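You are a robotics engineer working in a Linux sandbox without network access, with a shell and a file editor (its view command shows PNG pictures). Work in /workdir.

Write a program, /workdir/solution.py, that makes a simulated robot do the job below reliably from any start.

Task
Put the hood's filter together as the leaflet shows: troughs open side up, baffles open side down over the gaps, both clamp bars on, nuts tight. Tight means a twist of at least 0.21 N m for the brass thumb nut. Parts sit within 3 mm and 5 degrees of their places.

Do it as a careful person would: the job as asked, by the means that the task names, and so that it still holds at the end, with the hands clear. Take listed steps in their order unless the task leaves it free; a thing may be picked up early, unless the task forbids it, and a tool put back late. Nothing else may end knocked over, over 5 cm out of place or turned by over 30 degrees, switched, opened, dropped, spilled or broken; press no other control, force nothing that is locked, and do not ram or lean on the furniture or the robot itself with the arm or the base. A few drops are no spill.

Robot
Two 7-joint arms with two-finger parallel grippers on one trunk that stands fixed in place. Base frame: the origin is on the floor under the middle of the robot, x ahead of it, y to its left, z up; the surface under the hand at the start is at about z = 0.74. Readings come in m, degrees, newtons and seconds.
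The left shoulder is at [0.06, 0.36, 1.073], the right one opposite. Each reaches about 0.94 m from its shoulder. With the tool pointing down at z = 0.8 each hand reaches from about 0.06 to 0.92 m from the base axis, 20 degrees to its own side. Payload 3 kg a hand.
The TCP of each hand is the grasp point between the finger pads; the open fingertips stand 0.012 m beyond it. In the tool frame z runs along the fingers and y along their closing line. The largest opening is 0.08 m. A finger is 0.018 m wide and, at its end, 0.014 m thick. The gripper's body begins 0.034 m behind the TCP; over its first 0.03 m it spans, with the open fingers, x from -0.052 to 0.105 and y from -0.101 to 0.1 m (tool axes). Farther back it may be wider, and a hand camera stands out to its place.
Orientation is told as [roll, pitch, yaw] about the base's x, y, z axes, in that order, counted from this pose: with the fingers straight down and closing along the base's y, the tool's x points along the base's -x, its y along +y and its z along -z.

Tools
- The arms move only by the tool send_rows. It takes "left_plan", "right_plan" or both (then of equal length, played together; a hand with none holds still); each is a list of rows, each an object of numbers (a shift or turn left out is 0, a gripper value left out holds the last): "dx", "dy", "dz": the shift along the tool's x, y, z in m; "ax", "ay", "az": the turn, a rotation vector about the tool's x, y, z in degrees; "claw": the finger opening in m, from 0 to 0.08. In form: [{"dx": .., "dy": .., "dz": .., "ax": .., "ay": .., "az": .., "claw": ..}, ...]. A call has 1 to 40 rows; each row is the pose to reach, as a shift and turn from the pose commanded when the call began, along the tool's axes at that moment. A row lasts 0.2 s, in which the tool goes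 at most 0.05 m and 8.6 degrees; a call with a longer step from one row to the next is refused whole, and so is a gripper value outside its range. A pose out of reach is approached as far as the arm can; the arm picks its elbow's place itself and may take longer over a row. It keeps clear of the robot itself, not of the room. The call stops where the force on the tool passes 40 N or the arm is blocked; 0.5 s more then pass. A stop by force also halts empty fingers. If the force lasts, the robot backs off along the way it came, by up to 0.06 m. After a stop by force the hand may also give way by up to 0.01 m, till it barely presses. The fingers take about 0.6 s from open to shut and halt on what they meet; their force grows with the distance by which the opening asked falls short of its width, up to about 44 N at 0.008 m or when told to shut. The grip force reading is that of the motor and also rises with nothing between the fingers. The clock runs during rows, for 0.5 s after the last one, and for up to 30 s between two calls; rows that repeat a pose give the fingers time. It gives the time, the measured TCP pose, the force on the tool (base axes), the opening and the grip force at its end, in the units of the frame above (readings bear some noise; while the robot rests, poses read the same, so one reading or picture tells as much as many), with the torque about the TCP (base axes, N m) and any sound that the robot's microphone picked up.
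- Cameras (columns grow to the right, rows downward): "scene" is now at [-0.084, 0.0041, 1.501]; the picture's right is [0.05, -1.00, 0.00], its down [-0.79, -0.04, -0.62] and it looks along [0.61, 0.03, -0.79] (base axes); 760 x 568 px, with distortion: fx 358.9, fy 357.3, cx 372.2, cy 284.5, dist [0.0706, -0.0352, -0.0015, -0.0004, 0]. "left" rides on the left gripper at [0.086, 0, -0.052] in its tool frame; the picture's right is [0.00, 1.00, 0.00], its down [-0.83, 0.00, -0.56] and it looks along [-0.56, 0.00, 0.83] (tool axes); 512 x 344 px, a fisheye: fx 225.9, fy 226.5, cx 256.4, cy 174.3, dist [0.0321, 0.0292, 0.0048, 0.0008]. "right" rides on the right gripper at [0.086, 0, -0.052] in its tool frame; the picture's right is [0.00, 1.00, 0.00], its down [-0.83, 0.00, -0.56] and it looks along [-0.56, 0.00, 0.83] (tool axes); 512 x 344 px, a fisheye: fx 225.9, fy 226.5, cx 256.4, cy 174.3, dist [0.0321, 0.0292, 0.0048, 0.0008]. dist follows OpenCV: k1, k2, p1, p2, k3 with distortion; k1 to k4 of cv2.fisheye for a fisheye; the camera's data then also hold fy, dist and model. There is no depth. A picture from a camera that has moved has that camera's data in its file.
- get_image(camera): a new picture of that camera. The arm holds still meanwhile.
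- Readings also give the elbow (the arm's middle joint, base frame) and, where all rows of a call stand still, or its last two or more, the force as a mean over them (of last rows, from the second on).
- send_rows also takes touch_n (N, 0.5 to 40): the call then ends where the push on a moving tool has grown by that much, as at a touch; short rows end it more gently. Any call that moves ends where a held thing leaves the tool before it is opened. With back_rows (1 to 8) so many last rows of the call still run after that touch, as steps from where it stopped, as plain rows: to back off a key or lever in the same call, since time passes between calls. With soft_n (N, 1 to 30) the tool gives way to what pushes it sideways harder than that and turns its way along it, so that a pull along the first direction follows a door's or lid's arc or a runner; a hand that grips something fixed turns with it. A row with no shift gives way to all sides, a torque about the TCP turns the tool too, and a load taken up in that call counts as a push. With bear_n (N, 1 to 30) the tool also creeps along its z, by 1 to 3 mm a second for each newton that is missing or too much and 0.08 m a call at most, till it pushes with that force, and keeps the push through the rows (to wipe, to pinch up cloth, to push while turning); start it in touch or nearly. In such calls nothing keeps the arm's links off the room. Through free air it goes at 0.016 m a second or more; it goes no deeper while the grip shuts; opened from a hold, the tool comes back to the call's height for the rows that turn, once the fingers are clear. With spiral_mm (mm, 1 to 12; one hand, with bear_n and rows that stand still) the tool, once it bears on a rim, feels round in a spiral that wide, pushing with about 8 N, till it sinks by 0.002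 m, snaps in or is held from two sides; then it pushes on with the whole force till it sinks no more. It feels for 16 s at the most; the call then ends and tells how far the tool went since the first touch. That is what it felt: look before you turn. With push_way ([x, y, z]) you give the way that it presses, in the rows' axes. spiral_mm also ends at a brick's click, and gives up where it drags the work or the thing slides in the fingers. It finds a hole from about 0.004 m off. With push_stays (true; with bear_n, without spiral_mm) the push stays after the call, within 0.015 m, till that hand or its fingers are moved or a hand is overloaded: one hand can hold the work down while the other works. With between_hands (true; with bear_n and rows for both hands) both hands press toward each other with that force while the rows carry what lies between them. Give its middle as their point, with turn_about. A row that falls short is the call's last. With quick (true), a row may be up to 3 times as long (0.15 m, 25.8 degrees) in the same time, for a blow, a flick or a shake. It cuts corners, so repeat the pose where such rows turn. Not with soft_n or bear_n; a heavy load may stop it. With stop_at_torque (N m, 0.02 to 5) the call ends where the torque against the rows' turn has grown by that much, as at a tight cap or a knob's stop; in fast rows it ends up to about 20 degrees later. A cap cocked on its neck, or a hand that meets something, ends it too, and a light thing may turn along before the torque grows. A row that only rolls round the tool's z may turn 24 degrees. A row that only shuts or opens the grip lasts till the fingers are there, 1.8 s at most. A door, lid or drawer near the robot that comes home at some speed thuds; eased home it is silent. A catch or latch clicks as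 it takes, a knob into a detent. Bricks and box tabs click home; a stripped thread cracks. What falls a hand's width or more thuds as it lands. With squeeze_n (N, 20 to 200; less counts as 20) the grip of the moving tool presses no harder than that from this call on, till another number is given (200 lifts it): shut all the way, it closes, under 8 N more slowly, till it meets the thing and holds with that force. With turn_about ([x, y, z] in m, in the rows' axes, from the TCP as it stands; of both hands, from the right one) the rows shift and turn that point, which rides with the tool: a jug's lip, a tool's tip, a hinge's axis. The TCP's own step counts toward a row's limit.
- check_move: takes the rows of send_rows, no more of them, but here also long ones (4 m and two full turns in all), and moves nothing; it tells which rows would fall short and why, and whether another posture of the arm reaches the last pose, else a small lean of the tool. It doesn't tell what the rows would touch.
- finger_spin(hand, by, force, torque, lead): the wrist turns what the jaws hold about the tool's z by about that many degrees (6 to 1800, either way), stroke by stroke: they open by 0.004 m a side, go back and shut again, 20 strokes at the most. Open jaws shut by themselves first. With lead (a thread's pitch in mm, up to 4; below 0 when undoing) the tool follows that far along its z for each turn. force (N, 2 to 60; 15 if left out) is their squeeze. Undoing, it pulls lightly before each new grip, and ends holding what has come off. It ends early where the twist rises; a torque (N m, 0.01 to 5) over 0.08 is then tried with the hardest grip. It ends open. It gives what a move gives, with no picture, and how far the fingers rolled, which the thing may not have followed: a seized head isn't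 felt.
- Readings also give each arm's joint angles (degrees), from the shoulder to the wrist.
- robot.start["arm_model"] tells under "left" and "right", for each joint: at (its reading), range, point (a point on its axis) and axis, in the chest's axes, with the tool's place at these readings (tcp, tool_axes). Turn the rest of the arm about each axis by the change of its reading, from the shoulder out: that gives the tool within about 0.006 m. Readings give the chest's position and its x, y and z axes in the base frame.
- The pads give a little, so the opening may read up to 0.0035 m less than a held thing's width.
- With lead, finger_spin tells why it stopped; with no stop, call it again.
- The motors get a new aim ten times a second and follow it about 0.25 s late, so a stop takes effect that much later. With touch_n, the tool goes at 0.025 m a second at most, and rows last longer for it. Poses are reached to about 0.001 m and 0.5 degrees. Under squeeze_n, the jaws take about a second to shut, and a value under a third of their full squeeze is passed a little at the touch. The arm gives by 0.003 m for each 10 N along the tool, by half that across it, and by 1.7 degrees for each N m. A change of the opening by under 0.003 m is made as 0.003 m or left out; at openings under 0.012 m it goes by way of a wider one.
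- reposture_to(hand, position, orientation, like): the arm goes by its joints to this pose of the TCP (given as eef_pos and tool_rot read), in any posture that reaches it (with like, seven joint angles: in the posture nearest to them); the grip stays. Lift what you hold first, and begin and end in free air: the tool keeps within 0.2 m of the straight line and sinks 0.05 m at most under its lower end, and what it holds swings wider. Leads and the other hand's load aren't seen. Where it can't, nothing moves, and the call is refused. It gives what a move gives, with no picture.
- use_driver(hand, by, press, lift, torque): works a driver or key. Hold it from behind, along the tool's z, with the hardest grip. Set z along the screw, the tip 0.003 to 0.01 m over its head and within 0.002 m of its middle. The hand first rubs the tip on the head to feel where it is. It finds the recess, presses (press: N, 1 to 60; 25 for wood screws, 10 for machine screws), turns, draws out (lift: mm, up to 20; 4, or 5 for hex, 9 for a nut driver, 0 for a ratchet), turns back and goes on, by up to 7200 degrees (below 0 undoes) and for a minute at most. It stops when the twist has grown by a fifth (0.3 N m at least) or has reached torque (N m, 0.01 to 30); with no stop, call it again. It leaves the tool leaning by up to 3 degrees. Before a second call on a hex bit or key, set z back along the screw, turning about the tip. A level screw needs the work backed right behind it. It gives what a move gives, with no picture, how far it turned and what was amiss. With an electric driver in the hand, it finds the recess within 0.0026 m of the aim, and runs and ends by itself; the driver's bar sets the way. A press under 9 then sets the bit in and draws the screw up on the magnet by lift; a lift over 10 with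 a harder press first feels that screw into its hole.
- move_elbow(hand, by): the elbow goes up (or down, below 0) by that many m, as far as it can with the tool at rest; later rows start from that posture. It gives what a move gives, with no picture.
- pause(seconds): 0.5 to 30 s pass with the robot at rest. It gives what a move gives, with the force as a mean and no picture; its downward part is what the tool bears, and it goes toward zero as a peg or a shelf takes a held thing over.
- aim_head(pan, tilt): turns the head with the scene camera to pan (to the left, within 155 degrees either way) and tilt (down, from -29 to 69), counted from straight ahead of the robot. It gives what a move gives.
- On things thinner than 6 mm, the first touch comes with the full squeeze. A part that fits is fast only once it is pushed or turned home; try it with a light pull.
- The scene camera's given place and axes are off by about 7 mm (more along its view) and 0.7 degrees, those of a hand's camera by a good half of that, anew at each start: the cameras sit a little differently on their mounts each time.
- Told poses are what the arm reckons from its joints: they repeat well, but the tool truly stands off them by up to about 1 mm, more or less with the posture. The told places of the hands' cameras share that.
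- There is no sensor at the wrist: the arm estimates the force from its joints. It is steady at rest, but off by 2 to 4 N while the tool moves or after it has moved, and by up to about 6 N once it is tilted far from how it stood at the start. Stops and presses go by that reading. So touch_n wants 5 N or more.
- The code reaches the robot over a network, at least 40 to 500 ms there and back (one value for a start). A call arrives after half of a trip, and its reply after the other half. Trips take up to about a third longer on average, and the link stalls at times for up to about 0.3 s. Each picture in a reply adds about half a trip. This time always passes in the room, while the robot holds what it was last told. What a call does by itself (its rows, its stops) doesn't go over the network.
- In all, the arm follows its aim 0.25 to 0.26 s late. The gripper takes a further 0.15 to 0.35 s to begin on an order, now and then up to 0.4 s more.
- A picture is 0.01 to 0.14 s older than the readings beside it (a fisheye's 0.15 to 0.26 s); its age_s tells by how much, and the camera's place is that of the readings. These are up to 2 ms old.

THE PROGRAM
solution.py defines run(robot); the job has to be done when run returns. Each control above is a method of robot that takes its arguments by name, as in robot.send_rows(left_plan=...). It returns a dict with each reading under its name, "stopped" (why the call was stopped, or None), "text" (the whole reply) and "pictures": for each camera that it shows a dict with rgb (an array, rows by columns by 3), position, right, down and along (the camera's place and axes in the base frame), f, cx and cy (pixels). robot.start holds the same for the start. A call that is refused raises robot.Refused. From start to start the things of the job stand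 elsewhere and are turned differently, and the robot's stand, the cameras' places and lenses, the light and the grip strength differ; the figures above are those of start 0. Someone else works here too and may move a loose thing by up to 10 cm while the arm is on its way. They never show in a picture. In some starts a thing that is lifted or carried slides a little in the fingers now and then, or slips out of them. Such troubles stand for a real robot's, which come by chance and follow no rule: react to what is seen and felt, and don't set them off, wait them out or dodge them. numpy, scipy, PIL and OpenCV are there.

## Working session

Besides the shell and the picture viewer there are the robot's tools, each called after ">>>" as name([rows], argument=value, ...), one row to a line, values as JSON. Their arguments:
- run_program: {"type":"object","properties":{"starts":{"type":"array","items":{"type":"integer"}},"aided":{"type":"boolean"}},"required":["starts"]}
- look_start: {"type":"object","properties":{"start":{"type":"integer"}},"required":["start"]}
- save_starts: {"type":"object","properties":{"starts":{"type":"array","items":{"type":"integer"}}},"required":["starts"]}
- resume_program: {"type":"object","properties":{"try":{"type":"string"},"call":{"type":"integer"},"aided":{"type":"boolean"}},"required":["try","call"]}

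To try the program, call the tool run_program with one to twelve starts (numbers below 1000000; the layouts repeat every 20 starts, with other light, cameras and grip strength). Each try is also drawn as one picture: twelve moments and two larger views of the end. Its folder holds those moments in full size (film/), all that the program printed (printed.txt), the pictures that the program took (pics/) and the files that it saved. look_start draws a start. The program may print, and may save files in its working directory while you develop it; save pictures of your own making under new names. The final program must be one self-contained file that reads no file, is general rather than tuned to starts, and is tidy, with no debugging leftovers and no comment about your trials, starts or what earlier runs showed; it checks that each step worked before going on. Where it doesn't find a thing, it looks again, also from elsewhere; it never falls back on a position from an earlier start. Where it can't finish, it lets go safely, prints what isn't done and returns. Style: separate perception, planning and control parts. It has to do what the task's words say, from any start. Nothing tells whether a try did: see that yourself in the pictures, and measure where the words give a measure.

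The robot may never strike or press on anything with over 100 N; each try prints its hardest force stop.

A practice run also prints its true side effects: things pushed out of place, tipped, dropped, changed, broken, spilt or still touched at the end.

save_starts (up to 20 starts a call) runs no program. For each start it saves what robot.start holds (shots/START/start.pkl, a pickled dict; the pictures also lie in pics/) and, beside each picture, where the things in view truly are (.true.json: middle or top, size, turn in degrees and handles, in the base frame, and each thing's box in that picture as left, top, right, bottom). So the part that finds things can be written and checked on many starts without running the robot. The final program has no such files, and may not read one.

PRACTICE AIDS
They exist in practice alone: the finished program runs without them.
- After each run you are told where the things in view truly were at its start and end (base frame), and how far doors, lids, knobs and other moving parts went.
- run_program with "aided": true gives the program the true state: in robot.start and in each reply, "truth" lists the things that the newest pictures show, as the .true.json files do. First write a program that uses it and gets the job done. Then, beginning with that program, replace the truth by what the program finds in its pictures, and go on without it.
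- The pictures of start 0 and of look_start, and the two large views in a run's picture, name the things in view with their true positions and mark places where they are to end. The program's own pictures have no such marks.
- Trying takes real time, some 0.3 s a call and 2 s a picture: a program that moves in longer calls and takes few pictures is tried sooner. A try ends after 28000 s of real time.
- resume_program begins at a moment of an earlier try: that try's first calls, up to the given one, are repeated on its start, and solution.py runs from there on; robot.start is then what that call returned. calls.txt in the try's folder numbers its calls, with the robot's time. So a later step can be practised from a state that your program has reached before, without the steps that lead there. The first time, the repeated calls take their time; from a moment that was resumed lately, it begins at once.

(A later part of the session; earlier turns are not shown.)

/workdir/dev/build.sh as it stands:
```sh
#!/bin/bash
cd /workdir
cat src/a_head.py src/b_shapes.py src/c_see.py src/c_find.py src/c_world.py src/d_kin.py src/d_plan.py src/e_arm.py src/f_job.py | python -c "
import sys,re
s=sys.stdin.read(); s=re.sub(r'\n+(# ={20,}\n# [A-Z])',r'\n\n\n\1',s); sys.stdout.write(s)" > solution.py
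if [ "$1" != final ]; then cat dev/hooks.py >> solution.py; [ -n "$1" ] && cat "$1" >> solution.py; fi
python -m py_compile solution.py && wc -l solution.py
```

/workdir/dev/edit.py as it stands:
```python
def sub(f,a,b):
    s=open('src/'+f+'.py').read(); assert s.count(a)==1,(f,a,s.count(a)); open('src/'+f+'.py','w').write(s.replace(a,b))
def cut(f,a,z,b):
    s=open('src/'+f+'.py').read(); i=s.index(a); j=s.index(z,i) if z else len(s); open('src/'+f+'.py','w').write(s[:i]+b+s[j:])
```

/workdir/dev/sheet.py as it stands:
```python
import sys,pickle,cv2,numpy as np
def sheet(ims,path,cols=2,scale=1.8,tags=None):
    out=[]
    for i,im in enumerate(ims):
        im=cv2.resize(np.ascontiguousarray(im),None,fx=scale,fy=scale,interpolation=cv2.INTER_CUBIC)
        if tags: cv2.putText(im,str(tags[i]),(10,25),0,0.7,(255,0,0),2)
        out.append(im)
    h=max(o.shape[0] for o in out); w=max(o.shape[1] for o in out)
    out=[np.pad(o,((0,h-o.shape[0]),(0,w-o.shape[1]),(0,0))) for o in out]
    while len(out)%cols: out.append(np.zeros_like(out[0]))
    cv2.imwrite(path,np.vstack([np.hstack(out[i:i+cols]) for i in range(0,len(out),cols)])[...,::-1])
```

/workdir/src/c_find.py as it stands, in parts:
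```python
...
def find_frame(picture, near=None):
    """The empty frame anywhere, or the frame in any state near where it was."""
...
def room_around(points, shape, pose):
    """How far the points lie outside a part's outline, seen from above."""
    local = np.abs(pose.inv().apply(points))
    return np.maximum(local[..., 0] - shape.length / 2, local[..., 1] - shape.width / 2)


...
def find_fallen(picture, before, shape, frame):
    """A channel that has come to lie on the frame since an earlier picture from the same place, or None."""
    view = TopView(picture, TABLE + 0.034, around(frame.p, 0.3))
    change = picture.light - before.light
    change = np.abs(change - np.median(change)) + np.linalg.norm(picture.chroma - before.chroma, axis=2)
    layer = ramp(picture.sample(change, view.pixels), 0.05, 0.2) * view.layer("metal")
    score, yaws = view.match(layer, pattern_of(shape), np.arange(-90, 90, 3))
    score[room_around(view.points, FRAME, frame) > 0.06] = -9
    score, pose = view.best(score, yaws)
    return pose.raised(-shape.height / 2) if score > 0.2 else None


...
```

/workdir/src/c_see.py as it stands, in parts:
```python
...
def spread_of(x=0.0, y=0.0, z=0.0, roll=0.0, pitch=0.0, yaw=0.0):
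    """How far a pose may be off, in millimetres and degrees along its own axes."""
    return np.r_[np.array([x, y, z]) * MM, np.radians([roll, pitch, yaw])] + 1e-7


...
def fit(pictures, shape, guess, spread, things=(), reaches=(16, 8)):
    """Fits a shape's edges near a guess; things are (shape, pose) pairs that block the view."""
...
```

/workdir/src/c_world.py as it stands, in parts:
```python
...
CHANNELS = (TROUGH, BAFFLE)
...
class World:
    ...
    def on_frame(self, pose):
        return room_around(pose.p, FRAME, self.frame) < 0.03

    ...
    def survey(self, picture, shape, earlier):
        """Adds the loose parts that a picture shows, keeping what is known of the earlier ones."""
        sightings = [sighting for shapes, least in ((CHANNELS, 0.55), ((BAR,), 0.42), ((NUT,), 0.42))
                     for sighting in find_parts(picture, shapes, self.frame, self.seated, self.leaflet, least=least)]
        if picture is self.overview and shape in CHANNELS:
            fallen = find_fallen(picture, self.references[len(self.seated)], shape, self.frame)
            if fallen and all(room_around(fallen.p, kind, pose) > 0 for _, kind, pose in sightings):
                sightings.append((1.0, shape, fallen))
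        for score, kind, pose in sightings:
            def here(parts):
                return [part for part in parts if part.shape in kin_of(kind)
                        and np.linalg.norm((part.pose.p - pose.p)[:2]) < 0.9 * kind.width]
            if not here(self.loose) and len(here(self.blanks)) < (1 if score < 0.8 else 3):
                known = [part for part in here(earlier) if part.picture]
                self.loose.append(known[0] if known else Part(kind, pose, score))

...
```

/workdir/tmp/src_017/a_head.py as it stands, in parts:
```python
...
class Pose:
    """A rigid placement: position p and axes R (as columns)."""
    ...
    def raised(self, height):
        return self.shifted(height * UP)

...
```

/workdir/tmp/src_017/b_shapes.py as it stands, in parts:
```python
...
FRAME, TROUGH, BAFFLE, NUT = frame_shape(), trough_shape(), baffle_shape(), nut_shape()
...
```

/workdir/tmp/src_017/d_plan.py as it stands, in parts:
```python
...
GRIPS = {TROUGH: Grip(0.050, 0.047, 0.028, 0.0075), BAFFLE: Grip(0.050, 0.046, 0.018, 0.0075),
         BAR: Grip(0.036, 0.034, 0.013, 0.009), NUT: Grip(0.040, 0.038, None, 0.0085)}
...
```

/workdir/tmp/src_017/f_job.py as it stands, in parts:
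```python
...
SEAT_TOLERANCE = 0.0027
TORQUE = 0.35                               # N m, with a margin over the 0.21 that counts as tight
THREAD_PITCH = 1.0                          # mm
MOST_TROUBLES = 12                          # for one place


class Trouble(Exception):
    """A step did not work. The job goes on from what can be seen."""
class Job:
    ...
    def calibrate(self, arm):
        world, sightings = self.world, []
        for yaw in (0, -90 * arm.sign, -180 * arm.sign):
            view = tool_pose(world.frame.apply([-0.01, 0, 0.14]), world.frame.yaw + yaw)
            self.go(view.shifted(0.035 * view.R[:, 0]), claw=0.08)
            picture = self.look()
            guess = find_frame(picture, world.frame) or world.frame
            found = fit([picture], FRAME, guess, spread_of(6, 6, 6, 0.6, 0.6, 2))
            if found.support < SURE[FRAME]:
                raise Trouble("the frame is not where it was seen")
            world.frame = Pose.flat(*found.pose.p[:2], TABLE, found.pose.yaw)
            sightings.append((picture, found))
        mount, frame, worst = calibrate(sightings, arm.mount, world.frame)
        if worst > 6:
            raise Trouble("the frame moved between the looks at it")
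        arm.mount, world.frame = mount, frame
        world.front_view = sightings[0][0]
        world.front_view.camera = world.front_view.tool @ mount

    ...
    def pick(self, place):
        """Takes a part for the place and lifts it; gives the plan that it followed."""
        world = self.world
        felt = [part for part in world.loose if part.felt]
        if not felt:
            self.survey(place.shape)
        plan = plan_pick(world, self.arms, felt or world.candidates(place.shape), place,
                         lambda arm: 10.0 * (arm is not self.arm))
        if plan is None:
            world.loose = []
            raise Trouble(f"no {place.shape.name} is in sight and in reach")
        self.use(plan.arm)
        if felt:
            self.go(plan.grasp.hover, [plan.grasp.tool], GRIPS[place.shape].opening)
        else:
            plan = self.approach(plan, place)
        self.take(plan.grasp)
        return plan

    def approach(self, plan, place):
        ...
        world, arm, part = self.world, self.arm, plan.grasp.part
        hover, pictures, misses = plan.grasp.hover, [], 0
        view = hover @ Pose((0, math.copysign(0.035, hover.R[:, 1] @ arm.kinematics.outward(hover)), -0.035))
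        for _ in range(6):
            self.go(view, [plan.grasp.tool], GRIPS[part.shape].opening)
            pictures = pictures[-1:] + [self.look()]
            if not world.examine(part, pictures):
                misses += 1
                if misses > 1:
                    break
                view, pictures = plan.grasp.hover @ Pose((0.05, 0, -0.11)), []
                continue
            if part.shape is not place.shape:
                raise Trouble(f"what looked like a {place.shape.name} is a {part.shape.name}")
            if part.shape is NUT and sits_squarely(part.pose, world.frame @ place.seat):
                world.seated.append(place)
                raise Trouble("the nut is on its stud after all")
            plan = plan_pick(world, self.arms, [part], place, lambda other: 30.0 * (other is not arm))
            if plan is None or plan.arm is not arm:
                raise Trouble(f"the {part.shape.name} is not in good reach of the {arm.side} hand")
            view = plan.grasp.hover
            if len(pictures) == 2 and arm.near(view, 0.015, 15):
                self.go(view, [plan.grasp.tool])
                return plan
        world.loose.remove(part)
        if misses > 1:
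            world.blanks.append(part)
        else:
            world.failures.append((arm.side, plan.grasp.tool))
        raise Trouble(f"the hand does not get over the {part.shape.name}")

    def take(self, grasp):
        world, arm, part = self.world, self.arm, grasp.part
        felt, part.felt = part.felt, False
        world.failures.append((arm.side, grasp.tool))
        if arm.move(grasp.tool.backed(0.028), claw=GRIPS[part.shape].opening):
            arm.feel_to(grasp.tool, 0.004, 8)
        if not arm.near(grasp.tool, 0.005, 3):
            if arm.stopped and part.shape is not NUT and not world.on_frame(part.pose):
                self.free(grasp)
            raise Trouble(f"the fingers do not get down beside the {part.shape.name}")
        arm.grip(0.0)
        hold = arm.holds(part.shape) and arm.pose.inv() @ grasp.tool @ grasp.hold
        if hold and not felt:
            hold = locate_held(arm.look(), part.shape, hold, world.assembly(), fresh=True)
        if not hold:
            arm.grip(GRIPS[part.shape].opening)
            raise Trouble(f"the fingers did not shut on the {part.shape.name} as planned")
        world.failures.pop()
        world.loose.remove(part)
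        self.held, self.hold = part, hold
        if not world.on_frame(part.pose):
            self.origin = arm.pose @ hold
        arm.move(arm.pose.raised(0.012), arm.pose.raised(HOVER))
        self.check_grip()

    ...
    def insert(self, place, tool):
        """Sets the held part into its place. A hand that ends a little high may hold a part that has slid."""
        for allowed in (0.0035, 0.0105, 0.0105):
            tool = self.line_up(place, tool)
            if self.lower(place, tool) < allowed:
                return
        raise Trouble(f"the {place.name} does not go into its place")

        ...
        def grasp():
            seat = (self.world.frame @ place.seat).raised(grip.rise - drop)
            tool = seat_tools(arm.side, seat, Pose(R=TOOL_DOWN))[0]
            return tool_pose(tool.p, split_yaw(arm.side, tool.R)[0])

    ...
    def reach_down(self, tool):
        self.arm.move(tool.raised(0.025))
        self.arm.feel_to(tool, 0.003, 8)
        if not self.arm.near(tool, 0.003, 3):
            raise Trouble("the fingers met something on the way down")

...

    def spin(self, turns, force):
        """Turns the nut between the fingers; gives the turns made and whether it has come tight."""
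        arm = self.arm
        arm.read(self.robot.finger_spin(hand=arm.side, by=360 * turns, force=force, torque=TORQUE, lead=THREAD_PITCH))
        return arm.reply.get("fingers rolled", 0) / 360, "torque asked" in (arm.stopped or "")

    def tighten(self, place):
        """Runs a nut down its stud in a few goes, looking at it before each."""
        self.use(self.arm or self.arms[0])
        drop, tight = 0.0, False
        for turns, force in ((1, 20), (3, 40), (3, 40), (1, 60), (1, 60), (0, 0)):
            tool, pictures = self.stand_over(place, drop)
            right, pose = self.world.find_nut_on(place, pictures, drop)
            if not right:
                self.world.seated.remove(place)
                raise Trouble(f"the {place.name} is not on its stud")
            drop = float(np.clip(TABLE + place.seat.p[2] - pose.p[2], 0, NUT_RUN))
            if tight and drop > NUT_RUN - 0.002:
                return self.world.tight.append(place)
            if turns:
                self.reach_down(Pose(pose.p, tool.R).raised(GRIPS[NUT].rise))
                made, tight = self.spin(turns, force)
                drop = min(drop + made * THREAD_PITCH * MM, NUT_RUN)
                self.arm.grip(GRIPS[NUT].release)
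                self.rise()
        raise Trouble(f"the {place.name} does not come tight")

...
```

```bash
cd /workdir && cat src/d_kin.py src/d_plan.py src/e_arm.py
```

```text
# ======================================================================================
# Planning: postures and paths
# ======================================================================================

ROW_SHIFT, ROW_TURN = 0.045, 8.0            # longest step from one row to the next
YAW_MIDDLE = {"left": -70.0, "right": 70.0}  # middle of each wrist's range of yaw
LOWEST_ELBOW = 1.12
GOOD_MARGIN, SAFE_MARGIN, LEAST_MARGIN = 8.0, 6.5, 2.5      # degrees to the joints' limits
FOLDED, MOST_FOLDED = np.radians([162, 171])    # an elbow bent further than the first cannot be swung
MOST_LEGS = 4

# A stretch of a path: the postures to swing through first, the poses to follow, the poses left over.
Leg = namedtuple("Leg", "swing way rest margin posture")


def split_yaw(side, R):
    """A tool orientation as a yaw within the wrist's range and the lean that remains."""
    upright = Pose(R=R @ TOOL_DOWN)
    yaw = YAW_MIDDLE[side] + wrap(upright.yaw - YAW_MIDDLE[side])
    return yaw, turn_vector(about("z", -yaw) @ upright.R)


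def interpolate(side, start, goals, shift=ROW_SHIFT, degrees=ROW_TURN):
    """Poses along straight lines through the goals, turning the way the wrist allows."""
    poses = []
    for goal in goals:
        (yaw0, lean0), (yaw1, lean1) = split_yaw(side, start.R), split_yaw(side, goal.R)
        swing = math.hypot(yaw1 - yaw0, math.degrees(np.linalg.norm(lean1 - lean0)))
        count = max(1, math.ceil(max(np.linalg.norm(goal.p - start.p) / shift, swing / degrees)))
        for k in np.arange(1, count + 1) / count:
            R = about("z", yaw0 + k * (yaw1 - yaw0)) @ turn(lean0 + k * (lean1 - lean0))
            poses.append(Pose(start.p + k * (goal.p - start.p), R @ TOOL_DOWN))
        start = goal
    return poses


def stops(family, here, there):
    """The postures in which to halt on a swing, close enough together for the tool to stay in place."""
    return list(family[np.linspace(here, there, math.ceil(abs(there - here) / 6) + 1)[1:].round().astype(int)])


class Kinematics:
    """The joints of one arm. All methods take a stack of postures, in radians."""

    def __init__(self, start, side):
        model, chest = start["arm_model"][side], np.array(start["chest axes"]).T
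        origin = np.array(start["chest position"])
        self.side = side
        self.zero = np.radians(model["at"])
        self.limits = np.radians(model["range"])
        self.limits[3, 1] = MOST_FOLDED
        self.points = np.array(model["point"]) @ chest.T + origin
        self.axes = unit(np.array(model["axis"]) @ chest.T)
        self.tool = Pose(chest @ model["tcp"] + origin, chest @ np.array(model["tool_axes"]).T)
        self.cross = np.array([np.cross(np.eye(3), axis) for axis in self.axes])

    def forward(self, q):
        """Tool positions, tool axes, Jacobians and elbow positions."""
        R, t = np.tile(np.eye(3), (len(q), 1, 1)), np.zeros((len(q), 3))
        points, axes = [], []
        for point, axis, K, angle in zip(self.points, self.axes, self.cross, (q - self.zero).T):
            points.append(R @ point + t)
            axes.append(R @ axis)
            angle = angle[:, None, None]
            R = R @ (np.eye(3) + np.sin(angle) * K + (1 - np.cos(angle)) * (K @ K))
            t = points[-1] - R @ point
        p, points, axes = R @ self.tool.p + t, np.stack(points, 1), np.stack(axes, 1)
        jacobian = np.concatenate([np.cross(axes, p[:, None] - points), axes], 2)
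        return p, R @ self.tool.R, jacobian.transpose(0, 2, 1), points[:, 3]

    def follow(self, q, pose, rounds=2):
        """The least joint motion that brings the tool to a nearby pose, and its margin."""
        for _ in range(rounds):
            p, R, J, elbow = self.forward(q)
            spin = 0.5 * np.cross(R.transpose(0, 2, 1), pose.R.T).sum(1)
            error = np.concatenate([pose.p - p, spin], 1)
            JT = J.transpose(0, 2, 1)
            step = (JT @ np.linalg.solve(J @ JT + 2e-5 * np.eye(6), error[..., None]))[..., 0]
            q = q + step / np.maximum(1, np.abs(step).max(1, keepdims=True) / 0.4)
        return q, np.where(np.linalg.norm(error[:, :3], axis=1) > 0.012, -30.0, self.margin(q, elbow))

    def margin(self, q, elbow):
        """Degrees left to the nearest joint limit, a stretched arm or an elbow in the way."""
        joints = np.degrees(np.minimum(q - self.limits[:, 0], self.limits[:, 1] - q).min(1))
        stretch = (np.degrees(q[:, 3]) - 30.0) / 2
        outward = elbow[:, 1] * np.sign(self.points[0, 1])
        return np.min([joints, stretch, 200 * (elbow[:, 2] - LOWEST_ELBOW), 200 * (outward - 0.02)], axis=0)

    def track(self, q, poses):
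        """The postures while the tool runs through the poses, and their smallest margins so far."""
        steps = [(q, np.full(len(q), 90.0))]
        for pose in poses:
            steps.append(self.follow(steps[-1][0], pose))
        postures, margins = map(np.array, zip(*steps))
        return postures, np.minimum.accumulate(margins)

    def swivels(self, q, stride=0.16, count=22):
        """Postures with the same tool pose as q, in order; also the index of q among them."""
        p, R, J, elbow = self.forward(q[None])
        pose, way = Pose(p[0], R[0]), np.linalg.svd(J[0])[2][-1]
        least = min(1.0, self.margin(q[None], elbow)[0])
        ends, ways = np.array([q, q]), np.array([way, -way])
        sides, alive = ([], []), np.array([True, True])
        for _ in range(count):
            ends, margins = self.follow(ends + stride * ways, pose)
            alive &= (margins > least) & (ends[:, 3] < FOLDED)
            if not alive.any():
                break
            for k in np.flatnonzero(alive):
                sides[k].append(ends[k])
            null = np.linalg.svd(self.forward(ends)[2])[2][:, -1]
            ways = null * np.sign((null * ways).sum(1, keepdims=True))
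        return np.array(sides[1][::-1] + [q] + sides[0]), len(sides[1])

    def outward(self, pose):
        """The level direction from the shoulder to a pose."""
        return unit((pose.p - self.points[0]) * (1, 1, 0))

    def retreat(self, q, start, poses):
        """A leg that unfolds the arm, after which it can go on to the poses."""
        way = interpolate(self.side, start, [start.shifted(0.1 * self.outward(start))])
        postures, margins = self.track(q[None], way)
        rest = interpolate(self.side, way[-1], poses[min(3, len(poses) - 1):])
        return Leg([], way, rest, margins[-1, 0], postures[-1, 0])

    def leg(self, q, start, poses, then, may_split, stuck=False):
        """The next leg of a path: a swing of the elbow, then as many poses as that allows.

        The poses in then follow without another swing."""
        family, here, folded = q[None], 0, q[3] > FOLDED
        if stuck and folded and may_split:
            return self.retreat(q, start, poses)
        postures, margins = self.track(family, poses + then)
        if margins[-1, 0] < GOOD_MARGIN and not folded:
            family, here = self.swivels(q)
            postures, margins = self.track(family, poses + then)
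        effort = 0.12 * np.abs(np.arange(len(family)) - here)
        best, count, rest = np.argmax(np.minimum(margins[-1], GOOD_MARGIN + 4) - effort), len(poses), []
        enough = np.clip(margins[1].max() - 1, LEAST_MARGIN, SAFE_MARGIN)
        if may_split and margins[-1, best] < enough:
            can_swing = (margins > enough) & (postures[..., 3] < FOLDED - 0.03)
            reach = (can_swing[:count + 1].T * np.arange(count + 1)).max(1)
            if reach.max() > 1:
                best = np.argmax((reach > 1) * (reach + 9 - effort))
                count, rest = reach[best], poses[reach[best] - 1:]
            elif folded and margins[-1, best] < LEAST_MARGIN:
                return self.retreat(q, start, poses)
        return Leg(stops(family, here, best), poses[:count], rest,
                   margins[count if rest else -1, best], postures[count, best])

    def route(self, q, start, goals, then):
        """The smallest margin on the way through the goals and then on, and the posture at the goals' end."""
        poses, then = interpolate(self.side, start, goals), interpolate(self.side, goals[-1], then)
        margin, legs = 90.0, 0
        while poses:
            legs += 1
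            leg = self.leg(q, start, poses, then, legs < MOST_LEGS)
            margin, q, start, poses = min(margin, leg.margin), leg.posture, leg.way[-1], leg.rest
        return margin, q


# ======================================================================================
# Planning: grasps and the way round the leaflet
# ======================================================================================

# The openings are for taking a part, letting it go and feeling its top; rise is the TCP's height over
# its middle.
Grip = namedtuple("Grip", "opening release feel rise")
GRIPS = {TROUGH: Grip(0.050, 0.047, 0.028, 0.0075), BAFFLE: Grip(0.050, 0.046, 0.018, 0.0075),
         BAR: Grip(0.036, 0.034, 0.013, 0.009), NUT: Grip(0.040, 0.038, None, 0.0085)}
FINGER_TIP = 0.012                          # beyond the TCP
SHALLOWEST = 0.0065                         # how far a grasp may be drawn back
HOVER = 0.06                                # height from which a hand looks and travels
LEAN_RANGE = (-18.0, 38.0)                  # how far a hand may pitch just above the table
ROOM_AT_LEAFLET, LONGEST_DRAW = 0.068, 0.034    # from the far stud to the leaflet's foot


def box_points(x, y, z):
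    axes = [np.linspace(low, high, math.ceil((high - low) / 30) + 1) for low, high in (x, y, z)]
    return np.stack(np.meshgrid(*axes), -1).reshape(-1, 3) * MM


HAND_POINTS = np.concatenate([box_points((-9, 9), (-40, 40), (-34, 12)),
                              box_points((-20, 20), (-100, 100), (-100, -34)),
                              box_points((-53, 105), (-20, 20), (-90, -38)),
                              box_points((-60, 60), (-60, 60), (-260, -100))])


def leaflet_gap(leaflet, tool, points=HAND_POINTS):
    """How far points that ride with the tool stay from the leaflet and its prop."""
    if leaflet is None:
        return 1.0
    x, y, z = (leaflet.inv() @ tool).apply(points).T
    face = (LEAFLET_LEAN * z - x) / math.hypot(1, LEAFLET_LEAN)
    return np.max([face, np.abs(y) - LEAFLET_HALF_WIDTH, z - LEAFLET_HEIGHT, x - 0.2], axis=0).min()


def way_round(side, start, goal, leaflet, points=HAND_POINTS):
    """Goals that lead to goal: straight, or else past the front of the leaflet."""
    goals = [goal]
    enough = min(0.02, *(leaflet_gap(leaflet, end, points) - 0.002 for end in (start, goal)))
    for front in (0.08, 0.13, 0.18):
        if min(leaflet_gap(leaflet, pose, points) for pose in interpolate(side, start, goals, 0.02)) > enough:
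            break
        goals = [end.shifted(-leaflet.R[:, 0] * max(0.0, leaflet.inv().apply(end.p)[0] + front))
                 for end in (start, goal)] + [goal]
    return goals


def draw_needed(world):
    """How far the frame has to come forward for a hand to fit over its far stud."""
    if world.leaflet is None:
        return 0.0
    x, y, _ = world.leaflet.inv().apply((world.frame @ FAR_NUT.seat).p)
    return min(ROOM_AT_LEAFLET + x, LONGEST_DRAW) if abs(y) < LEAFLET_HALF_WIDTH + 0.1 else 0.0


def finger_tips(tool, shape):
    """Points on the ground that the finger tips cover while they shut on a part."""
    reach = np.linspace(shape.width / 2 + 0.003, GRIPS[shape].opening / 2 + 0.014, 6)
    return tool.apply([(x, side * y, FINGER_TIP) for x in np.linspace(-0.009, 0.009, 5)
                       for side in (-1, 1) for y in reach])


class Grasp:
    """A way to take a part: the tool's pose, and the part's pose in the tool's axes."""

    def __init__(self, world, part, tool, body, cost, lean=None):
        tips = finger_tips(tool, part.shape)
        above_table, above_all = (max(0.0, np.max(level + 0.0015 - tips[:, 2]))
                                  for level in (TABLE, world.level_under(tips, part)))
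        self.tool = tool.backed(above_all if above_all < SHALLOWEST else above_table)
        self.part, self.hold, self.hover = part, self.tool.inv() @ body, self.tool.backed(HOVER)
        self.cost = cost + 2000 * min(above_all, SHALLOWEST) + 20 * (above_all >= SHALLOWEST)
        self.lean = lean                    # the pitch at which to set it down first, if it has to be


def long_grasps(world, arm, part):
    """Across the middle of a channel or bar, or somewhat along it. A channel's near end has to be in view."""
    lead = max(0.0, part.shape.length / 2 - arm.mount.p[0]) * (part.shape in CHANNELS)
    for flip in (0, 180):
        body = part.pose @ Pose.flat(0, 0, 0, flip)
        for extra in (0.0, 0.018, 0.036, 0.054):
            tool = body @ Pose((-lead - extra, 0, GRIPS[part.shape].rise), TOOL_DOWN)
            yield Grasp(world, part, tool, body, 250 * extra)


def nut_grasps(world, arm, part):
    """Across the rim. A nut that is tipped, or needs a leaning hand, is laid flat first."""
    tipped = part.pose.tilt > 20
    axis = part.pose.R[:, 2] if tipped else UP
    facing = math.degrees(math.atan2(-axis[1], -axis[0]))
    middle = part.pose.p + 0.002 * axis + 0.004 * tipped * unit(axis * (1, 1, 0))
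    for yaw in (facing, facing + 180) if tipped else range(0, 360, 30):
        for pitch in (0, -14, 14, 24, 34) if tipped else (0, 22, 34):
            tool = tool_pose(middle, yaw, pitch).backed(GRIPS[NUT].rise - 0.002)
            side = tool.R[:, 1]
            body = Pose(part.pose.p, np.array([np.cross(side, axis), side, axis]).T)
            tilt = part.pose.tilt * tipped * (1 if yaw == facing else -1)
            lean = float(np.clip(pitch + tilt, *LEAN_RANGE)) if tipped or pitch else None
            cost = 0.0 if lean is None else 20 + 0.1 * abs(pitch) + max(0, abs(pitch + tilt - lean) - 52)
            yield Grasp(world, part, tool, body, cost, lean)


def failure_cost(world, arm, tool):
    """Grasps that are like ones which have failed cost the more, the more alike they are."""
    cost = 0.0
    for side, failed in world.failures:
        distance = np.linalg.norm(tool.p - failed.p)
        cost += 3 * (distance < 0.06)
        if side == arm.side and distance < 0.012 and angle_between(tool.R[:, 2], failed.R[:, 2]) < 8:
            cost += 8 + 8 * (angle_between(tool.R[:, 0], failed.R[:, 0]) < 10)
    return cost


def grasp_cost(world, arm, grasp, shape):
    """What speaks against a grasp, apart from the arm's reach."""
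    part, tool = grasp.part, grasp.tool
    yaw, now = split_yaw(arm.side, tool.R)[0], split_yaw(arm.side, arm.pose.R)[0]
    to_other_shoulder = np.linalg.norm((tool.p - arm.kinematics.points[0] * (1, -1, 1))[:2])
    return (grasp.cost + failure_cost(world, arm, tool) - 100 * world.on_frame(part.pose)
            + 40 * (1 - part.score) + 40 * (part.shape is not shape)
            + 2500 * np.clip(0.01 - leaflet_gap(world.leaflet, tool), 0, 0.03)
            + 60 * max(0.0, arm.sign * (world.frame.p[1] - tool.p[1])) + 300 * max(0.0, 0.32 - to_other_shoulder)
            + 10 * np.linalg.norm(part.pose.p - world.frame.p)
            + 0.03 * abs(yaw - 0.7 * YAW_MIDDLE[arm.side]) + 0.02 * abs(yaw - now))


def seat_tools(side, seat, hold):
    """The tool poses that put a held part in its seat, either way round; the handier one first."""
    tools = [seat @ Pose.flat(0, 0, 0, flip) @ hold.inv() for flip in (0, 180)]
    return sorted(tools, key=lambda tool: abs(split_yaw(side, tool.R)[0] - 0.3 * YAW_MIDDLE[side]))


def lookout(frame, place, tool, height):
    """A pose near a seat from which the camera sees the frame's walls past the held part.

    A channel's near end then stands out over the wall, where it shows against something other than steel."""
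    shape, (x, y, _) = place.shape, place.seat.p
    back, inward = {TROUGH: (0.038, 0), BAFFLE: (0.026, 0), BAR: (0.05, 0.035), NUT: (0.05, 0.012)}[shape]
    if shape in CHANNELS:
        near_end = tool.inv().apply(frame.apply(place.seat.p))[0] + shape.length / 2
        back += 1.3 * max(0.0, TROUGH.length / 2 - near_end)
    return tool.raised(height).shifted(back * tool.R[:, 0] - frame.R @ (inward * np.sign(x), y / 3, 0))


def destinations(world, side, grasp, place):
    """Where the tool may take a grasped part: to its place, or to a free spot on a board."""
    if grasp.lean is None:
        return seat_tools(side, world.frame @ place.seat, grasp.hold)[:1 if place.shape in CHANNELS else 2]
    spot = find_free_spot(world.overview, np.array([max(grasp.tool.p[0], 0.47), 0.9 * grasp.tool.p[1]]))
    yaws = split_yaw(side, grasp.tool.R)[0], 0.0, YAW_MIDDLE[side]
    return [tool_pose(spot + 0.017 * UP, yaw, grasp.lean) for yaw in yaws]


Plan = namedtuple("Plan", "arm grasp destination cost")


def plan_pick(world, arms, parts, place, first_cost=lambda arm: 0.0):
    """The cheapest way to grasp one of the parts and take it to its destination, or None."""
    options = [(grasp_cost(world, arm, grasp, place.shape) + first_cost(arm), arm, grasp)
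               for arm in arms for part in parts
               for grasp in (nut_grasps if part.shape is NUT else long_grasps)(world, arm, part)]
    best = None
    for cost, arm, grasp in sorted(options, key=lambda option: option[0]):
        if best and best.cost < cost + 1:
            break
        way = way_round(arm.side, arm.pose, grasp.hover, world.leaflet)
        margin, q = arm.kinematics.route(arm.joints, arm.pose, way, [grasp.tool])
        for tool in destinations(world, arm.side, grasp, place) if margin > 0 else ():
            way = way_round(arm.side, grasp.hover, tool.raised(HOVER), world.leaflet)
            onward = arm.kinematics.route(q, grasp.hover, way, [tool])[0]
            total = cost + 10 * max(0.0, SAFE_MARGIN - min(margin, onward))
            if best is None or total < best.cost:
                best = Plan(arm, grasp, tool, total)
            if onward > min(margin, SAFE_MARGIN):
                break
    return best


# ======================================================================================
# Control: one arm
# ======================================================================================

ROW_KEYS = ("dx", "dy", "dz", "ax", "ay", "az")
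MOST_ROWS = 40
CREEP = 0.0025                              # a row's length where the hand is to touch something


class Arm:
    """One arm with its gripper and its camera."""

    def __init__(self, robot, side):
        self.robot, self.side = robot, side
        self.sign = 1 if side == "left" else -1
        self.kinematics = Kinematics(robot.start, side)
        self.home = tool_pose((0.42, 0.56 * self.sign, 0.98))
        self.read(robot.start)
        self.home_posture = self.kinematics.route(self.joints, self.pose, [self.home], [])[1]
        self.mount = self.pose.inv() @ told_camera(robot.start["pictures"][side])

    def read(self, reply):
        def get(key):
            return reply[f"{self.side}_{key}"]
        turned = Rotation.from_euler("xyz", get("tool_rot"), degrees=True).as_matrix()
        self.pose = Pose(get("eef_pos"), turned @ TOOL_DOWN)
        self.joints = np.radians(get("joint angles"))
        self.width = get("width")
        self.stopped = reply.get("stopped")
        self.reply = reply

    def send(self, rows, **options):
        self.read(self.robot.send_rows(**{f"{self.side}_plan": rows}, **options))

    def rows(self, poses, claw=None):
        rows = []
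        for pose in poses:
            step = self.pose.step_to(pose)
            rows.append(dict(zip(ROW_KEYS, map(float, np.r_[step[:3], np.degrees(step[3:])]))))
            if claw is not None:
                rows[-1]["claw"] = float(claw)
        return rows

    def move(self, *goals, claw=None, stride=ROW_SHIFT, **options):
        """Straight through the goals. False if something stopped it or it fell short."""
        for _ in range(8):
            poses = interpolate(self.side, self.pose, goals, stride)
            turns = np.array([np.linalg.norm(self.pose.step_to(pose)[3:]) for pose in poses])
            count = int(min([MOST_ROWS, len(poses), *np.flatnonzero(turns > 2.9)]))
            self.send(self.rows(poses[:count], claw), **options)
            if self.stopped or not self.near(poses[count - 1], 0.008, 3.0):
                return False
            if count == len(poses):
                return True
            goals = poses[count:]
        return False

    def feel_to(self, goal, slack, push):
        """Creeps till a touch. One that comes more than slack before the goal has to bear a second push."""
        self.move(goal, stride=CREEP, touch_n=push)
        if self.stopped and np.linalg.norm(goal.p - self.pose.p) > slack:
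            self.move(goal, stride=CREEP, touch_n=push + 2)

    def near(self, pose, distance, degrees):
        step = self.pose.step_to(pose)
        return (np.linalg.norm(step[:3]) < distance
                and np.linalg.norm(step[3:]) < math.radians(degrees))

    def swing(self, postures):
        """Swings the elbow through the postures while the tool stays where it is."""
        pose = self.pose
        angles = Rotation.from_matrix(pose.R @ TOOL_DOWN).as_euler("xyz", degrees=True)
        for q in postures:
            try:
                self.read(self.robot.reposture_to(hand=self.side, position=pose.p.tolist(),
                                                  orientation=angles.tolist(), like=np.degrees(q).tolist()))
            except self.robot.Refused:
                return

    def relax(self):
        """At home, swings the elbow back to its usual place."""
        if np.abs(self.joints - self.home_posture).max() > math.radians(20):
            family, here = self.kinematics.swivels(self.joints)
            nearest = np.abs(family - self.home_posture).max(1).argmin()
            self.swing(stops(family, here, nearest)[:-1] + [self.home_posture])

    def travel(self, goals, then=(), claw=None):
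        """Through the goals in free air, arriving in a posture from which the poses in then can follow."""
        poses, then = interpolate(self.side, self.pose, goals), interpolate(self.side, goals[-1], then)
        stuck = False
        for k in range(MOST_LEGS + 2):
            leg = self.kinematics.leg(self.joints, self.pose, poses, then, k < MOST_LEGS + 1, stuck)
            self.swing(leg.swing)
            stuck, poses = not self.move(*leg.way, claw=claw), leg.rest
            if self.stopped:
                return False
            if stuck:                       # the arm fell short: go on from there, in another posture
                steps = np.array([self.pose.step_to(pose) for pose in leg.way])
                reached = np.linalg.norm(steps / spread_of(45, 45, 45, 8, 8, 8), axis=1).argmin()
                poses = interpolate(self.side, self.pose, leg.way[reached:] + leg.rest)
            if not poses:
                return True
        return False

    def grip(self, opening):
        self.send([{"claw": float(opening)}])

    def rest(self):
        self.read(self.robot.pause(seconds=0.5))

    def holds(self, shape):
        return -0.005 < self.width - shape.width < 0.003

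    def look(self):
        self.rest()
        data = self.robot.get_image(camera=self.side)["pictures"][self.side]
        return Picture(data, self.pose @ self.mount, self.pose, self.width)
```

```bash
cd /workdir && python - <<'E'
import sys; sys.path.insert(0,'dev')
from edit import *
sub('f_job','''TORQUE = 0.35                               # N m, with a margin over the 0.21 that counts as tight
THREAD_PITCH = 1.0                          # mm
''','''THREAD_PITCH = 1.0                          # mm
# The goes at a nut: turns, squeeze (N) and torque (N m). Tight is 0.21 N m; the margin over that
# shrinks only if the fingers slip on the knurl first.
SPINS = ((1, 20, 0.42), (3, 40, 0.42), (3, 40, 0.42), (1, 60, 0.42), (1, 60, 0.33), (1, 60, 0.26), (1, 60, 0.26))
''')
sub('f_job','''    def spin(self, turns, force):''','''    def spin(self, turns, force, torque):''')
sub('f_job','force=force, torque=TORQUE, lead','force=force, torque=torque, lead')
sub('f_job','''        for turns, force in ((1, 20), (3, 40), (3, 40), (1, 60), (1, 60), (0, 0)):
''','''        for spin in (*SPINS, None):
''')
sub('f_job','''            if turns:
                self.reach_down(Pose(pose.p, tool.R).raised(GRIPS[NUT].rise))
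                made, tight = self.spin(turns, force)
''','''            if spin:
                self.reach_down(Pose(pose.p, tool.R).raised(GRIPS[NUT].rise))
                made, tight = self.spin(*spin)
''')
sub('f_job','''            if arm.stopped and part.shape is not NUT and not world.on_frame(part.pose):
''','''            if arm.stopped and part.shape is not NUT and room_around(part.pose.p, FRAME, world.frame) > 0.005:
''')
sub('f_job','''            world.loose = []
            raise Trouble(f"no {place''','''            world.loose, world.blanks = [], []
            raise Trouble(f"no {place''')
sub('f_job','''        if misses > 1:
            world.blanks.append(part)
        else:
            world.failures.append((arm.side, plan.grasp.tool))
''','''        world.failures.append((arm.side, plan.grasp.tool))
        if misses > 1:
            world.blanks.append(part)
''')
sub('c_world','''        if picture is self.overview and shape in CHANNELS:
''','''        channels = sum(kind in CHANNELS for _, kind, _ in sightings)
        if picture is self.overview and shape in CHANNELS and channels < sum(map(self.wanted, CHANNELS)):
''')
sub('c_find','''    score[room_around(view.points, FRAME, frame) > 0.06] = -9''','''    score[room_around(view.points, FRAME, frame) > 0.03] = -9''')
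E
cat > dev/x_batch.py <<'E'
ABORT = 14
E
dev/build.sh dev/x_batch.py; cat dev/lg.sh; grep -n "calibrat" runs/*017_start4*/log.txt | head; ls runs | tail -15
```

```text
1980 solution.py
#!/bin/bash
# usage: lg.sh run from to [exclude regex]
awk -v a=${2:-0} -v b=${3:-99999} '{n=substr($1,2)+0; if(n>=a&&n<=b) print}' /workdir/runs/$1/log.txt | grep -v "${4:-zzzz}" | sed 's/locate_held/held/; s/locate_part/loc/; s/track_frame True/fr/; s/plan_pick/plan/; s/ [0-9]*s\]/]/; s/\b0\.\([0-9]\)/.\1/g' | cut -c1-${W:-190}
2:[13 24s] calibrate mount (2.5,0.9,-8.2|0.1,0.2,-0.1) frame (640.2,-20.0,740.0|0.0,0.0,0.1) worst 1.2 sup [0.8, 0.83, 0.85] err 0.2,0.0,-0.0 /0.1 T0,761
4:[32 63s] calibrate mount (2.6,0.9,-8.2|0.1,0.2,-0.1) frame (640.0,-19.9,740.0|0.0,0.0,0.1) worst 0.9 sup [0.8, 0.83, 0.85] err 0.0,0.1,-0.0 /0.1 T0,761
5:[44 89s] calibrate mount (-0.1,-5.3,-3.9|-0.2,0.3,0.1) frame (641.3,-19.3,740.0|0.0,0.0,0.0) worst 0.9 sup [0.83, 0.88, 0.85] err 1.3,0.7,-0.0 /0.0 T0,761
016_start6
016_start7
016_start8
017_start0
017_start10
017_start13
017_start14
017_start16
017_start17
017_start18
017_start19
017_start3
017_start4
017_start7
017_start9
```

```bash
cd /workdir && python - <<'E'
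import sys; sys.path.insert(0,'dev')
from edit import *
sub('f_job','''            guess = find_frame(picture, world.frame) or world.frame
            found = fit([picture], FRAME, guess, spread_of(6, 6, 6, 0.6, 0.6, 2))
''','''            guesses = filter(None, (world.frame, find_frame(picture, world.frame)))
            found = max((fit([picture], FRAME, guess, spread_of(6, 6, 6, 0.6, 0.6, 2)) for guess in guesses),
                        key=lambda each: each.support)
''')
E
dev/build.sh dev/x_batch.py; head -5 runs/017_start4/log.txt; cat dev/t55.py; cat dev/lib.py | head -60
```

```text
1981 solution.py
[0 0s] layout 4 0.3
[13 24s] calibrate mount (2.5,0.9,-8.2|0.1,0.2,-0.1) frame (640.2,-20.0,740.0|0.0,0.0,0.1) worst 1.2 sup [0.8, 0.83, 0.85] err 0.2,0.0,-0.0 /0.1 T0,761
[19 39s] >>>> Trying again: the frame is not where it was seen.
[32 63s] calibrate mount (2.6,0.9,-8.2|0.1,0.2,-0.1) frame (640.0,-19.9,740.0|0.0,0.0,0.1) worst 0.9 sup [0.8, 0.83, 0.85] err 0.0,0.1,-0.0 /0.1 T0,761
[44 89s] calibrate mount (-0.1,-5.3,-3.9|-0.2,0.3,0.1) frame (641.3,-19.3,740.0|0.0,0.0,0.0) worst 0.9 sup [0.83, 0.88, 0.85] err 1.3,0.7,-0.0 /0.0 T0,761
from lib import *
for d in sys.argv[1:]:
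    R=records('runs/'+d); st=R[0][2]; T=tpose(truths(st,'frame')[0]); o=d
    for n in [i for i in range(5,48) if R[i][0]=='get_image' and R[i][1]['camera']!='scene'][:6]:
        side=R[n][1]['camera']; R[n][2]['state']=R[n-1][2]; tool,w=tool_of(R[n][2],side)
        if np.linalg.norm((tool.p-T.p)[:2])>.1: continue
        t0=Pose(st[side+'_eef_pos'],Rotation.from_euler('xyz',st[side+'_tool_rot'],degrees=True).as_matrix()@TOOL_DOWN)
        p=Picture(R[n][2]['pictures'][side],tool@t0.inv()@told_camera(st['pictures'][side]),tool,w)
        g=find_frame(p,T); f=fit([p],FRAME,g or T,spread_of(6,6,6,.6,.6,2)); f2=fit([p],FRAME,T,spread_of(6,6,6,.6,.6,2))
        s=T.step_to(g) if g else np.zeros(6)
        if f.support<.6 or f2.support<.6 or np.abs(s[:2]).max()>.012: o+=f'\n   {n} guess {s[0]*1000:.0f},{s[1]*1000:.0f},{s[5]*57.3:.0f} sup {f.support:.2f} from truth {f2.support:.2f}'
    print(o)
import sys,pickle,json,time,glob; sys.path.insert(0,'dev')
from sheet import sheet
import os
for f in ('a_head','b_shapes','c_see','c_find','c_world','d_kin','d_plan','e_arm','f_job'):
    if os.path.exists(f'src/{f}.py'): exec(compile(open(f'src/{f}.py').read(),f'src/{f}.py','exec'))
CAM=Pose((0.086,0,-0.052),np.array([[0,1,0],[-.8256,0,-.5643],[-.5643,0,.8256]]).T)
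def tool_of(r,side):
    s=r.get('state')
    if s: return Pose(s[side+'_eef_pos'],Rotation.from_euler('xyz',s[side+'_tool_rot'],degrees=True).as_matrix()@TOOL_DOWN),s[side+'_width']
    return told_camera(r['pictures'][side])@CAM.inv(),0.08
def scene(d): return Picture(d,told_camera(d))
def pic(r,side,mount=Pose()):
    if side=='scene': return scene(r['pictures'][side])
    t,w=tool_of(r,side); return Picture(r['pictures'][side],t@CAM@mount,t,w)
def truths(r,n): return [t for t in r['truth'] if t['name'].split()[-1]==n]
def tpose(t):
    n=t['name'].split()[-1]; c=t['centre']
    return Pose.flat(c[0],c[1],TABLE if n=='frame' else c[2],t['yaw']+(0 if n in('bar','nut') else 90))
def draw(p,items,scale=2,things=(),gamma=.8):
    im=cv2.resize((255*(p.data['rgb']/255.)**gamma).astype(np.uint8),None,fx=scale,fy=scale,interpolation=cv2.INTER_CUBIC)
    for shape,pose in items:
        e=Edges(p,shape,pose,[x for x in things if x[1] is not pose],4)
        if not e.count: continue
        _,w=e.match(np.zeros(6),1.0)
        for u,k in zip(e.at,w): cv2.circle(im,tuple(np.round((u+.5)*scale-.5).astype(int)),1,(0,255,0) if k>.5 else (255,255,0) if k>.2 else (255,0,0),-1)
    return im[::-1,::-1] if p.fisheye else im
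def fmt(pose): 
    e=Rotation.from_matrix(pose.R).as_euler('xyz',degrees=True); return f'({pose.p[0]*1000:.1f},{pose.p[1]*1000:.1f},{pose.p[2]*1000:.1f} | {e[0]:.1f},{e[1]:.1f},{e[2]:.2f})'
def records(path):
    f=open(path+'/rec.pkl','rb'); out=[('start',{},pickle.load(f))]
    while True:
        try: out.append(pickle.load(f))
        except Exception: return out
def rpic(R,n,mount=Pose()):
    name,k,r=R[n]; side=k['camera']
    if side=='scene': return scene(r['pictures'][side])
    r['state']=R[n-1][2]; return pic(r,side,mount)
def pose_of(txt):
    a,b=txt.strip('()').split('|'); return Pose(np.array(eval(a))/1000,Rotation.from_euler('xyz',eval(b),degrees=True).as_matrix())
import re
def mounts(path):
    m=re.findall(r'calibrate mount (\S+)',open(path+'/log.txt').read()); return {'right':pose_of(m[0]),'left':pose_of(m[-1])}
```

>>> run_program(starts=[20,21,22,25,26,27,28,31,32,33,35,36], aided=true)

```text
start 20: the simulator could not run this start; take another

start 21: the simulator could not run this start; take another

start 22: the simulator could not run this start; take another

start 25: the program ran to its end; ended at 1209 s after 472 calls; force stops 0; side effects: none; picture: runs/018_start25/film.png
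truly, at the start (base frame, m): filter frame middle [0.659, 0.078, 0.761], turned -92.0 degrees; short steel trough middle [0.678, 0.375, 0.759], turned -6.0 degrees; short steel trough middle [0.601, 0.375, 0.759], turned -4.0 degrees; short steel trough middle [0.523, 0.375, 0.759], turned -2.0 degrees; long steel baffle middle [0.768, -0.26, 0.756], turned -36.0 degrees; long steel baffle middle [0.606, -0.221, 0.76], turned 4.0 degrees; long steel baffle middle [0.529, -0.222, 0.76], turned 3.0 degrees; long steel baffle middle [0.435, -0.23, 0.76], turned -176.0 degrees; blue clamp bar middle [0.428, 0.08, 0.764], turned -90.0 degrees; blue clamp bar middle [0.484, 0.08, 0.764], turned -90.0 degrees; brass thumb nut middle [0.473, 0.445, 0.759], turned -27.0 degrees; brass thumb nut middle [0.457, 0.304, 0.759], turned -130.0 degrees; baffle board middle [0.568, -0.219, 0.746], turned -86.0 degrees; trough board middle [0.563, 0.382, 0.746], turned -94.0 degrees; clamp bar board middle [0.456, 0.08, 0.75], turned -90.0 degrees; teal t-shirt middle [0.695, -0.548, 0.762], its own corners (two of the hem, then the upper outer ends) [[0.718, -0.599, 0.743], [0.689, -0.544, 0.742], [0.757, -0.516, 0.741], [0.58, -0.592, 0.741]], the middle of its top edge [0.66, -0.503, 0.742], 22% lying open
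truly, at the end (base frame, m): filter frame middle [0.629, 0.085, 0.761], turned -95.0 degrees; short steel trough middle [0.635, 0.144, 0.751], turned 85.0 degrees; short steel trough middle [0.629, 0.084, 0.751], turned 85.0 degrees; short steel trough middle [0.624, 0.025, 0.751], turned 85.0 degrees; long steel baffle middle [0.627, 0.055, 0.758], turned -95.0 degrees; long steel baffle middle [0.638, 0.174, 0.758], turned 85.0 degrees; long steel baffle middle [0.632, 0.115, 0.758], turned -95.0 degrees; long steel baffle middle [0.621, -0.005, 0.758], turned 85.0 degrees; blue clamp bar middle [0.722, 0.076, 0.77], turned -95.0 degrees; blue clamp bar middle [0.536, 0.093, 0.77], turned -95.0 degrees; brass thumb nut middle [0.536, 0.094, 0.781], turned -70.0 degrees; brass thumb nut middle [0.722, 0.076, 0.781], turned -166.0 degrees; trough board middle [0.563, 0.382, 0.746], turned -94.0 degrees; teal t-shirt middle [0.695, -0.548, 0.762], its own corners (two of the hem, then the upper outer ends) [[0.718, -0.599, 0.743], [0.689, -0.544, 0.742], [0.757, -0.516, 0.741], [0.58, -0.592, 0.741]], the middle of its top edge [0.66, -0.503, 0.742], 22% lying open; baffle board middle [0.568, -0.219, 0.746], turned -86.0 degrees
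[472 1209s] The filter is assembled.

start 26: the simulator could not run this start; take another

start 27: the simulator could not run this start; take another

start 28: the simulator could not run this start; take another

start 31: the program ran to its end; ended at 2053 s after 1239 calls; force stops 0; side effects: none; picture: runs/018_start31/film.png
truly, at the start (base frame, m): filter frame middle [0.602, 0.001, 0.761], turned -93.0 degrees; short steel trough middle [0.659, 0.24, 0.759], turned -150.0 degrees; short steel trough middle [0.558, 0.275, 0.759], turned 0.0 degrees; short steel trough middle [0.439, 0.4, 0.759], turned -66.0 degrees; long steel baffle middle [0.698, -0.333, 0.758], turned -62.0 degrees; long steel baffle middle [0.558, -0.324, 0.76], turned 0.0 degrees; long steel baffle middle [0.473, -0.406, 0.76], turned -180.0 degrees; long steel baffle middle [0.404, -0.324, 0.76], turned -2.0 degrees; blue clamp bar middle [0.388, -0.013, 0.764], turned -88.0 degrees; blue clamp bar middle [0.444, -0.011, 0.764], turned -88.0 degrees; brass thumb nut middle [0.501, 0.248, 0.759], turned -109.0 degrees; brass thumb nut middle [0.37, 0.244, 0.759], turned -67.0 degrees; trough board middle [0.52, 0.28, 0.746], turned -90.0 degrees; baffle board middle [0.52, -0.32, 0.746], turned -90.0 degrees; clamp bar board middle [0.416, -0.012, 0.75], turned -88.0 degrees; filter leaflet middle [0.881, 0.009, 0.873], turned -94.0 degrees
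truly, at the end (base frame, m): filter frame middle [0.595, 0.002, 0.761], turned -95.0 degrees; short steel trough middle [0.59, -0.058, 0.751], turned -95.0 degrees; short steel trough middle [0.595, 0.002, 0.751], turned 85.0 degrees; short steel trough middle [0.601, 0.061, 0.751], turned -95.0 degrees; long steel baffle middle [0.586, -0.087, 0.758], turned -95.0 degrees; long steel baffle middle [0.603, 0.092, 0.758], turned -95.0 degrees; long steel baffle middle [0.598, 0.032, 0.758], turned 85.0 degrees; long steel baffle middle [0.592, -0.027, 0.758], turned -95.0 degrees; blue clamp bar middle [0.502, 0.01, 0.77], turned -95.0 degrees; blue clamp bar middle [0.688, -0.006, 0.77], turned -95.0 degrees; brass thumb nut middle [0.688, -0.006, 0.781], turned -154.0 degrees; brass thumb nut middle [0.502, 0.01, 0.781], turned -105.0 degrees; clamp bar board middle [0.416, -0.012, 0.75], turned -88.0 degrees; trough board middle [0.52, 0.28, 0.746], turned -90.0 degrees; teal t-shirt middle [0.646, -0.648, 0.762], its own corners (two of the hem, then the upper outer ends) [[0.669, -0.698, 0.743], [0.64, -0.644, 0.742], [0.707, -0.615, 0.741], [0.531, -0.692, 0.741]], the middle of its top edge [0.61, -0.602, 0.742], 22% lying open; baffle board middle [0.52, -0.32, 0.746], turned -90.0 degrees
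[44 87s] Trying again: the trough slipped out of the fingers.
[587 1459s] Trying again: the hand does not get over the near nut.
[651 1517s] Trying again: the hand does not get over the near nut.
[715 1575s] Trying again: the hand does not get over the near nut.
[779 1633s] Trying again: the hand does not get over the near nut.
[843 1691s] Trying again: the hand does not get over the near nut.
[907 1749s] Trying again: the hand does not get over the near nut.
[971 1808s] Trying again: the hand does not get over the near nut.
[1035 1866s] Trying again: the hand does not get over the near nut.
[1099 1925s] Trying again: the hand does not get over the near nut.
[1163 1983s] Trying again: the hand does not get over the near nut.
[1227 2041s] Trying again: the hand does not get over the near nut.
[1233 2048s] Trying again: the left arm does not get out of the way.
[1239 2053s] Trying again: the left arm does not get out of the way.

start 32: the simulator could not run this start; take another

start 33: the simulator could not run this start; take another

start 35: the simulator could not run this start; take another

start 36: the simulator could not run this start; take another
```

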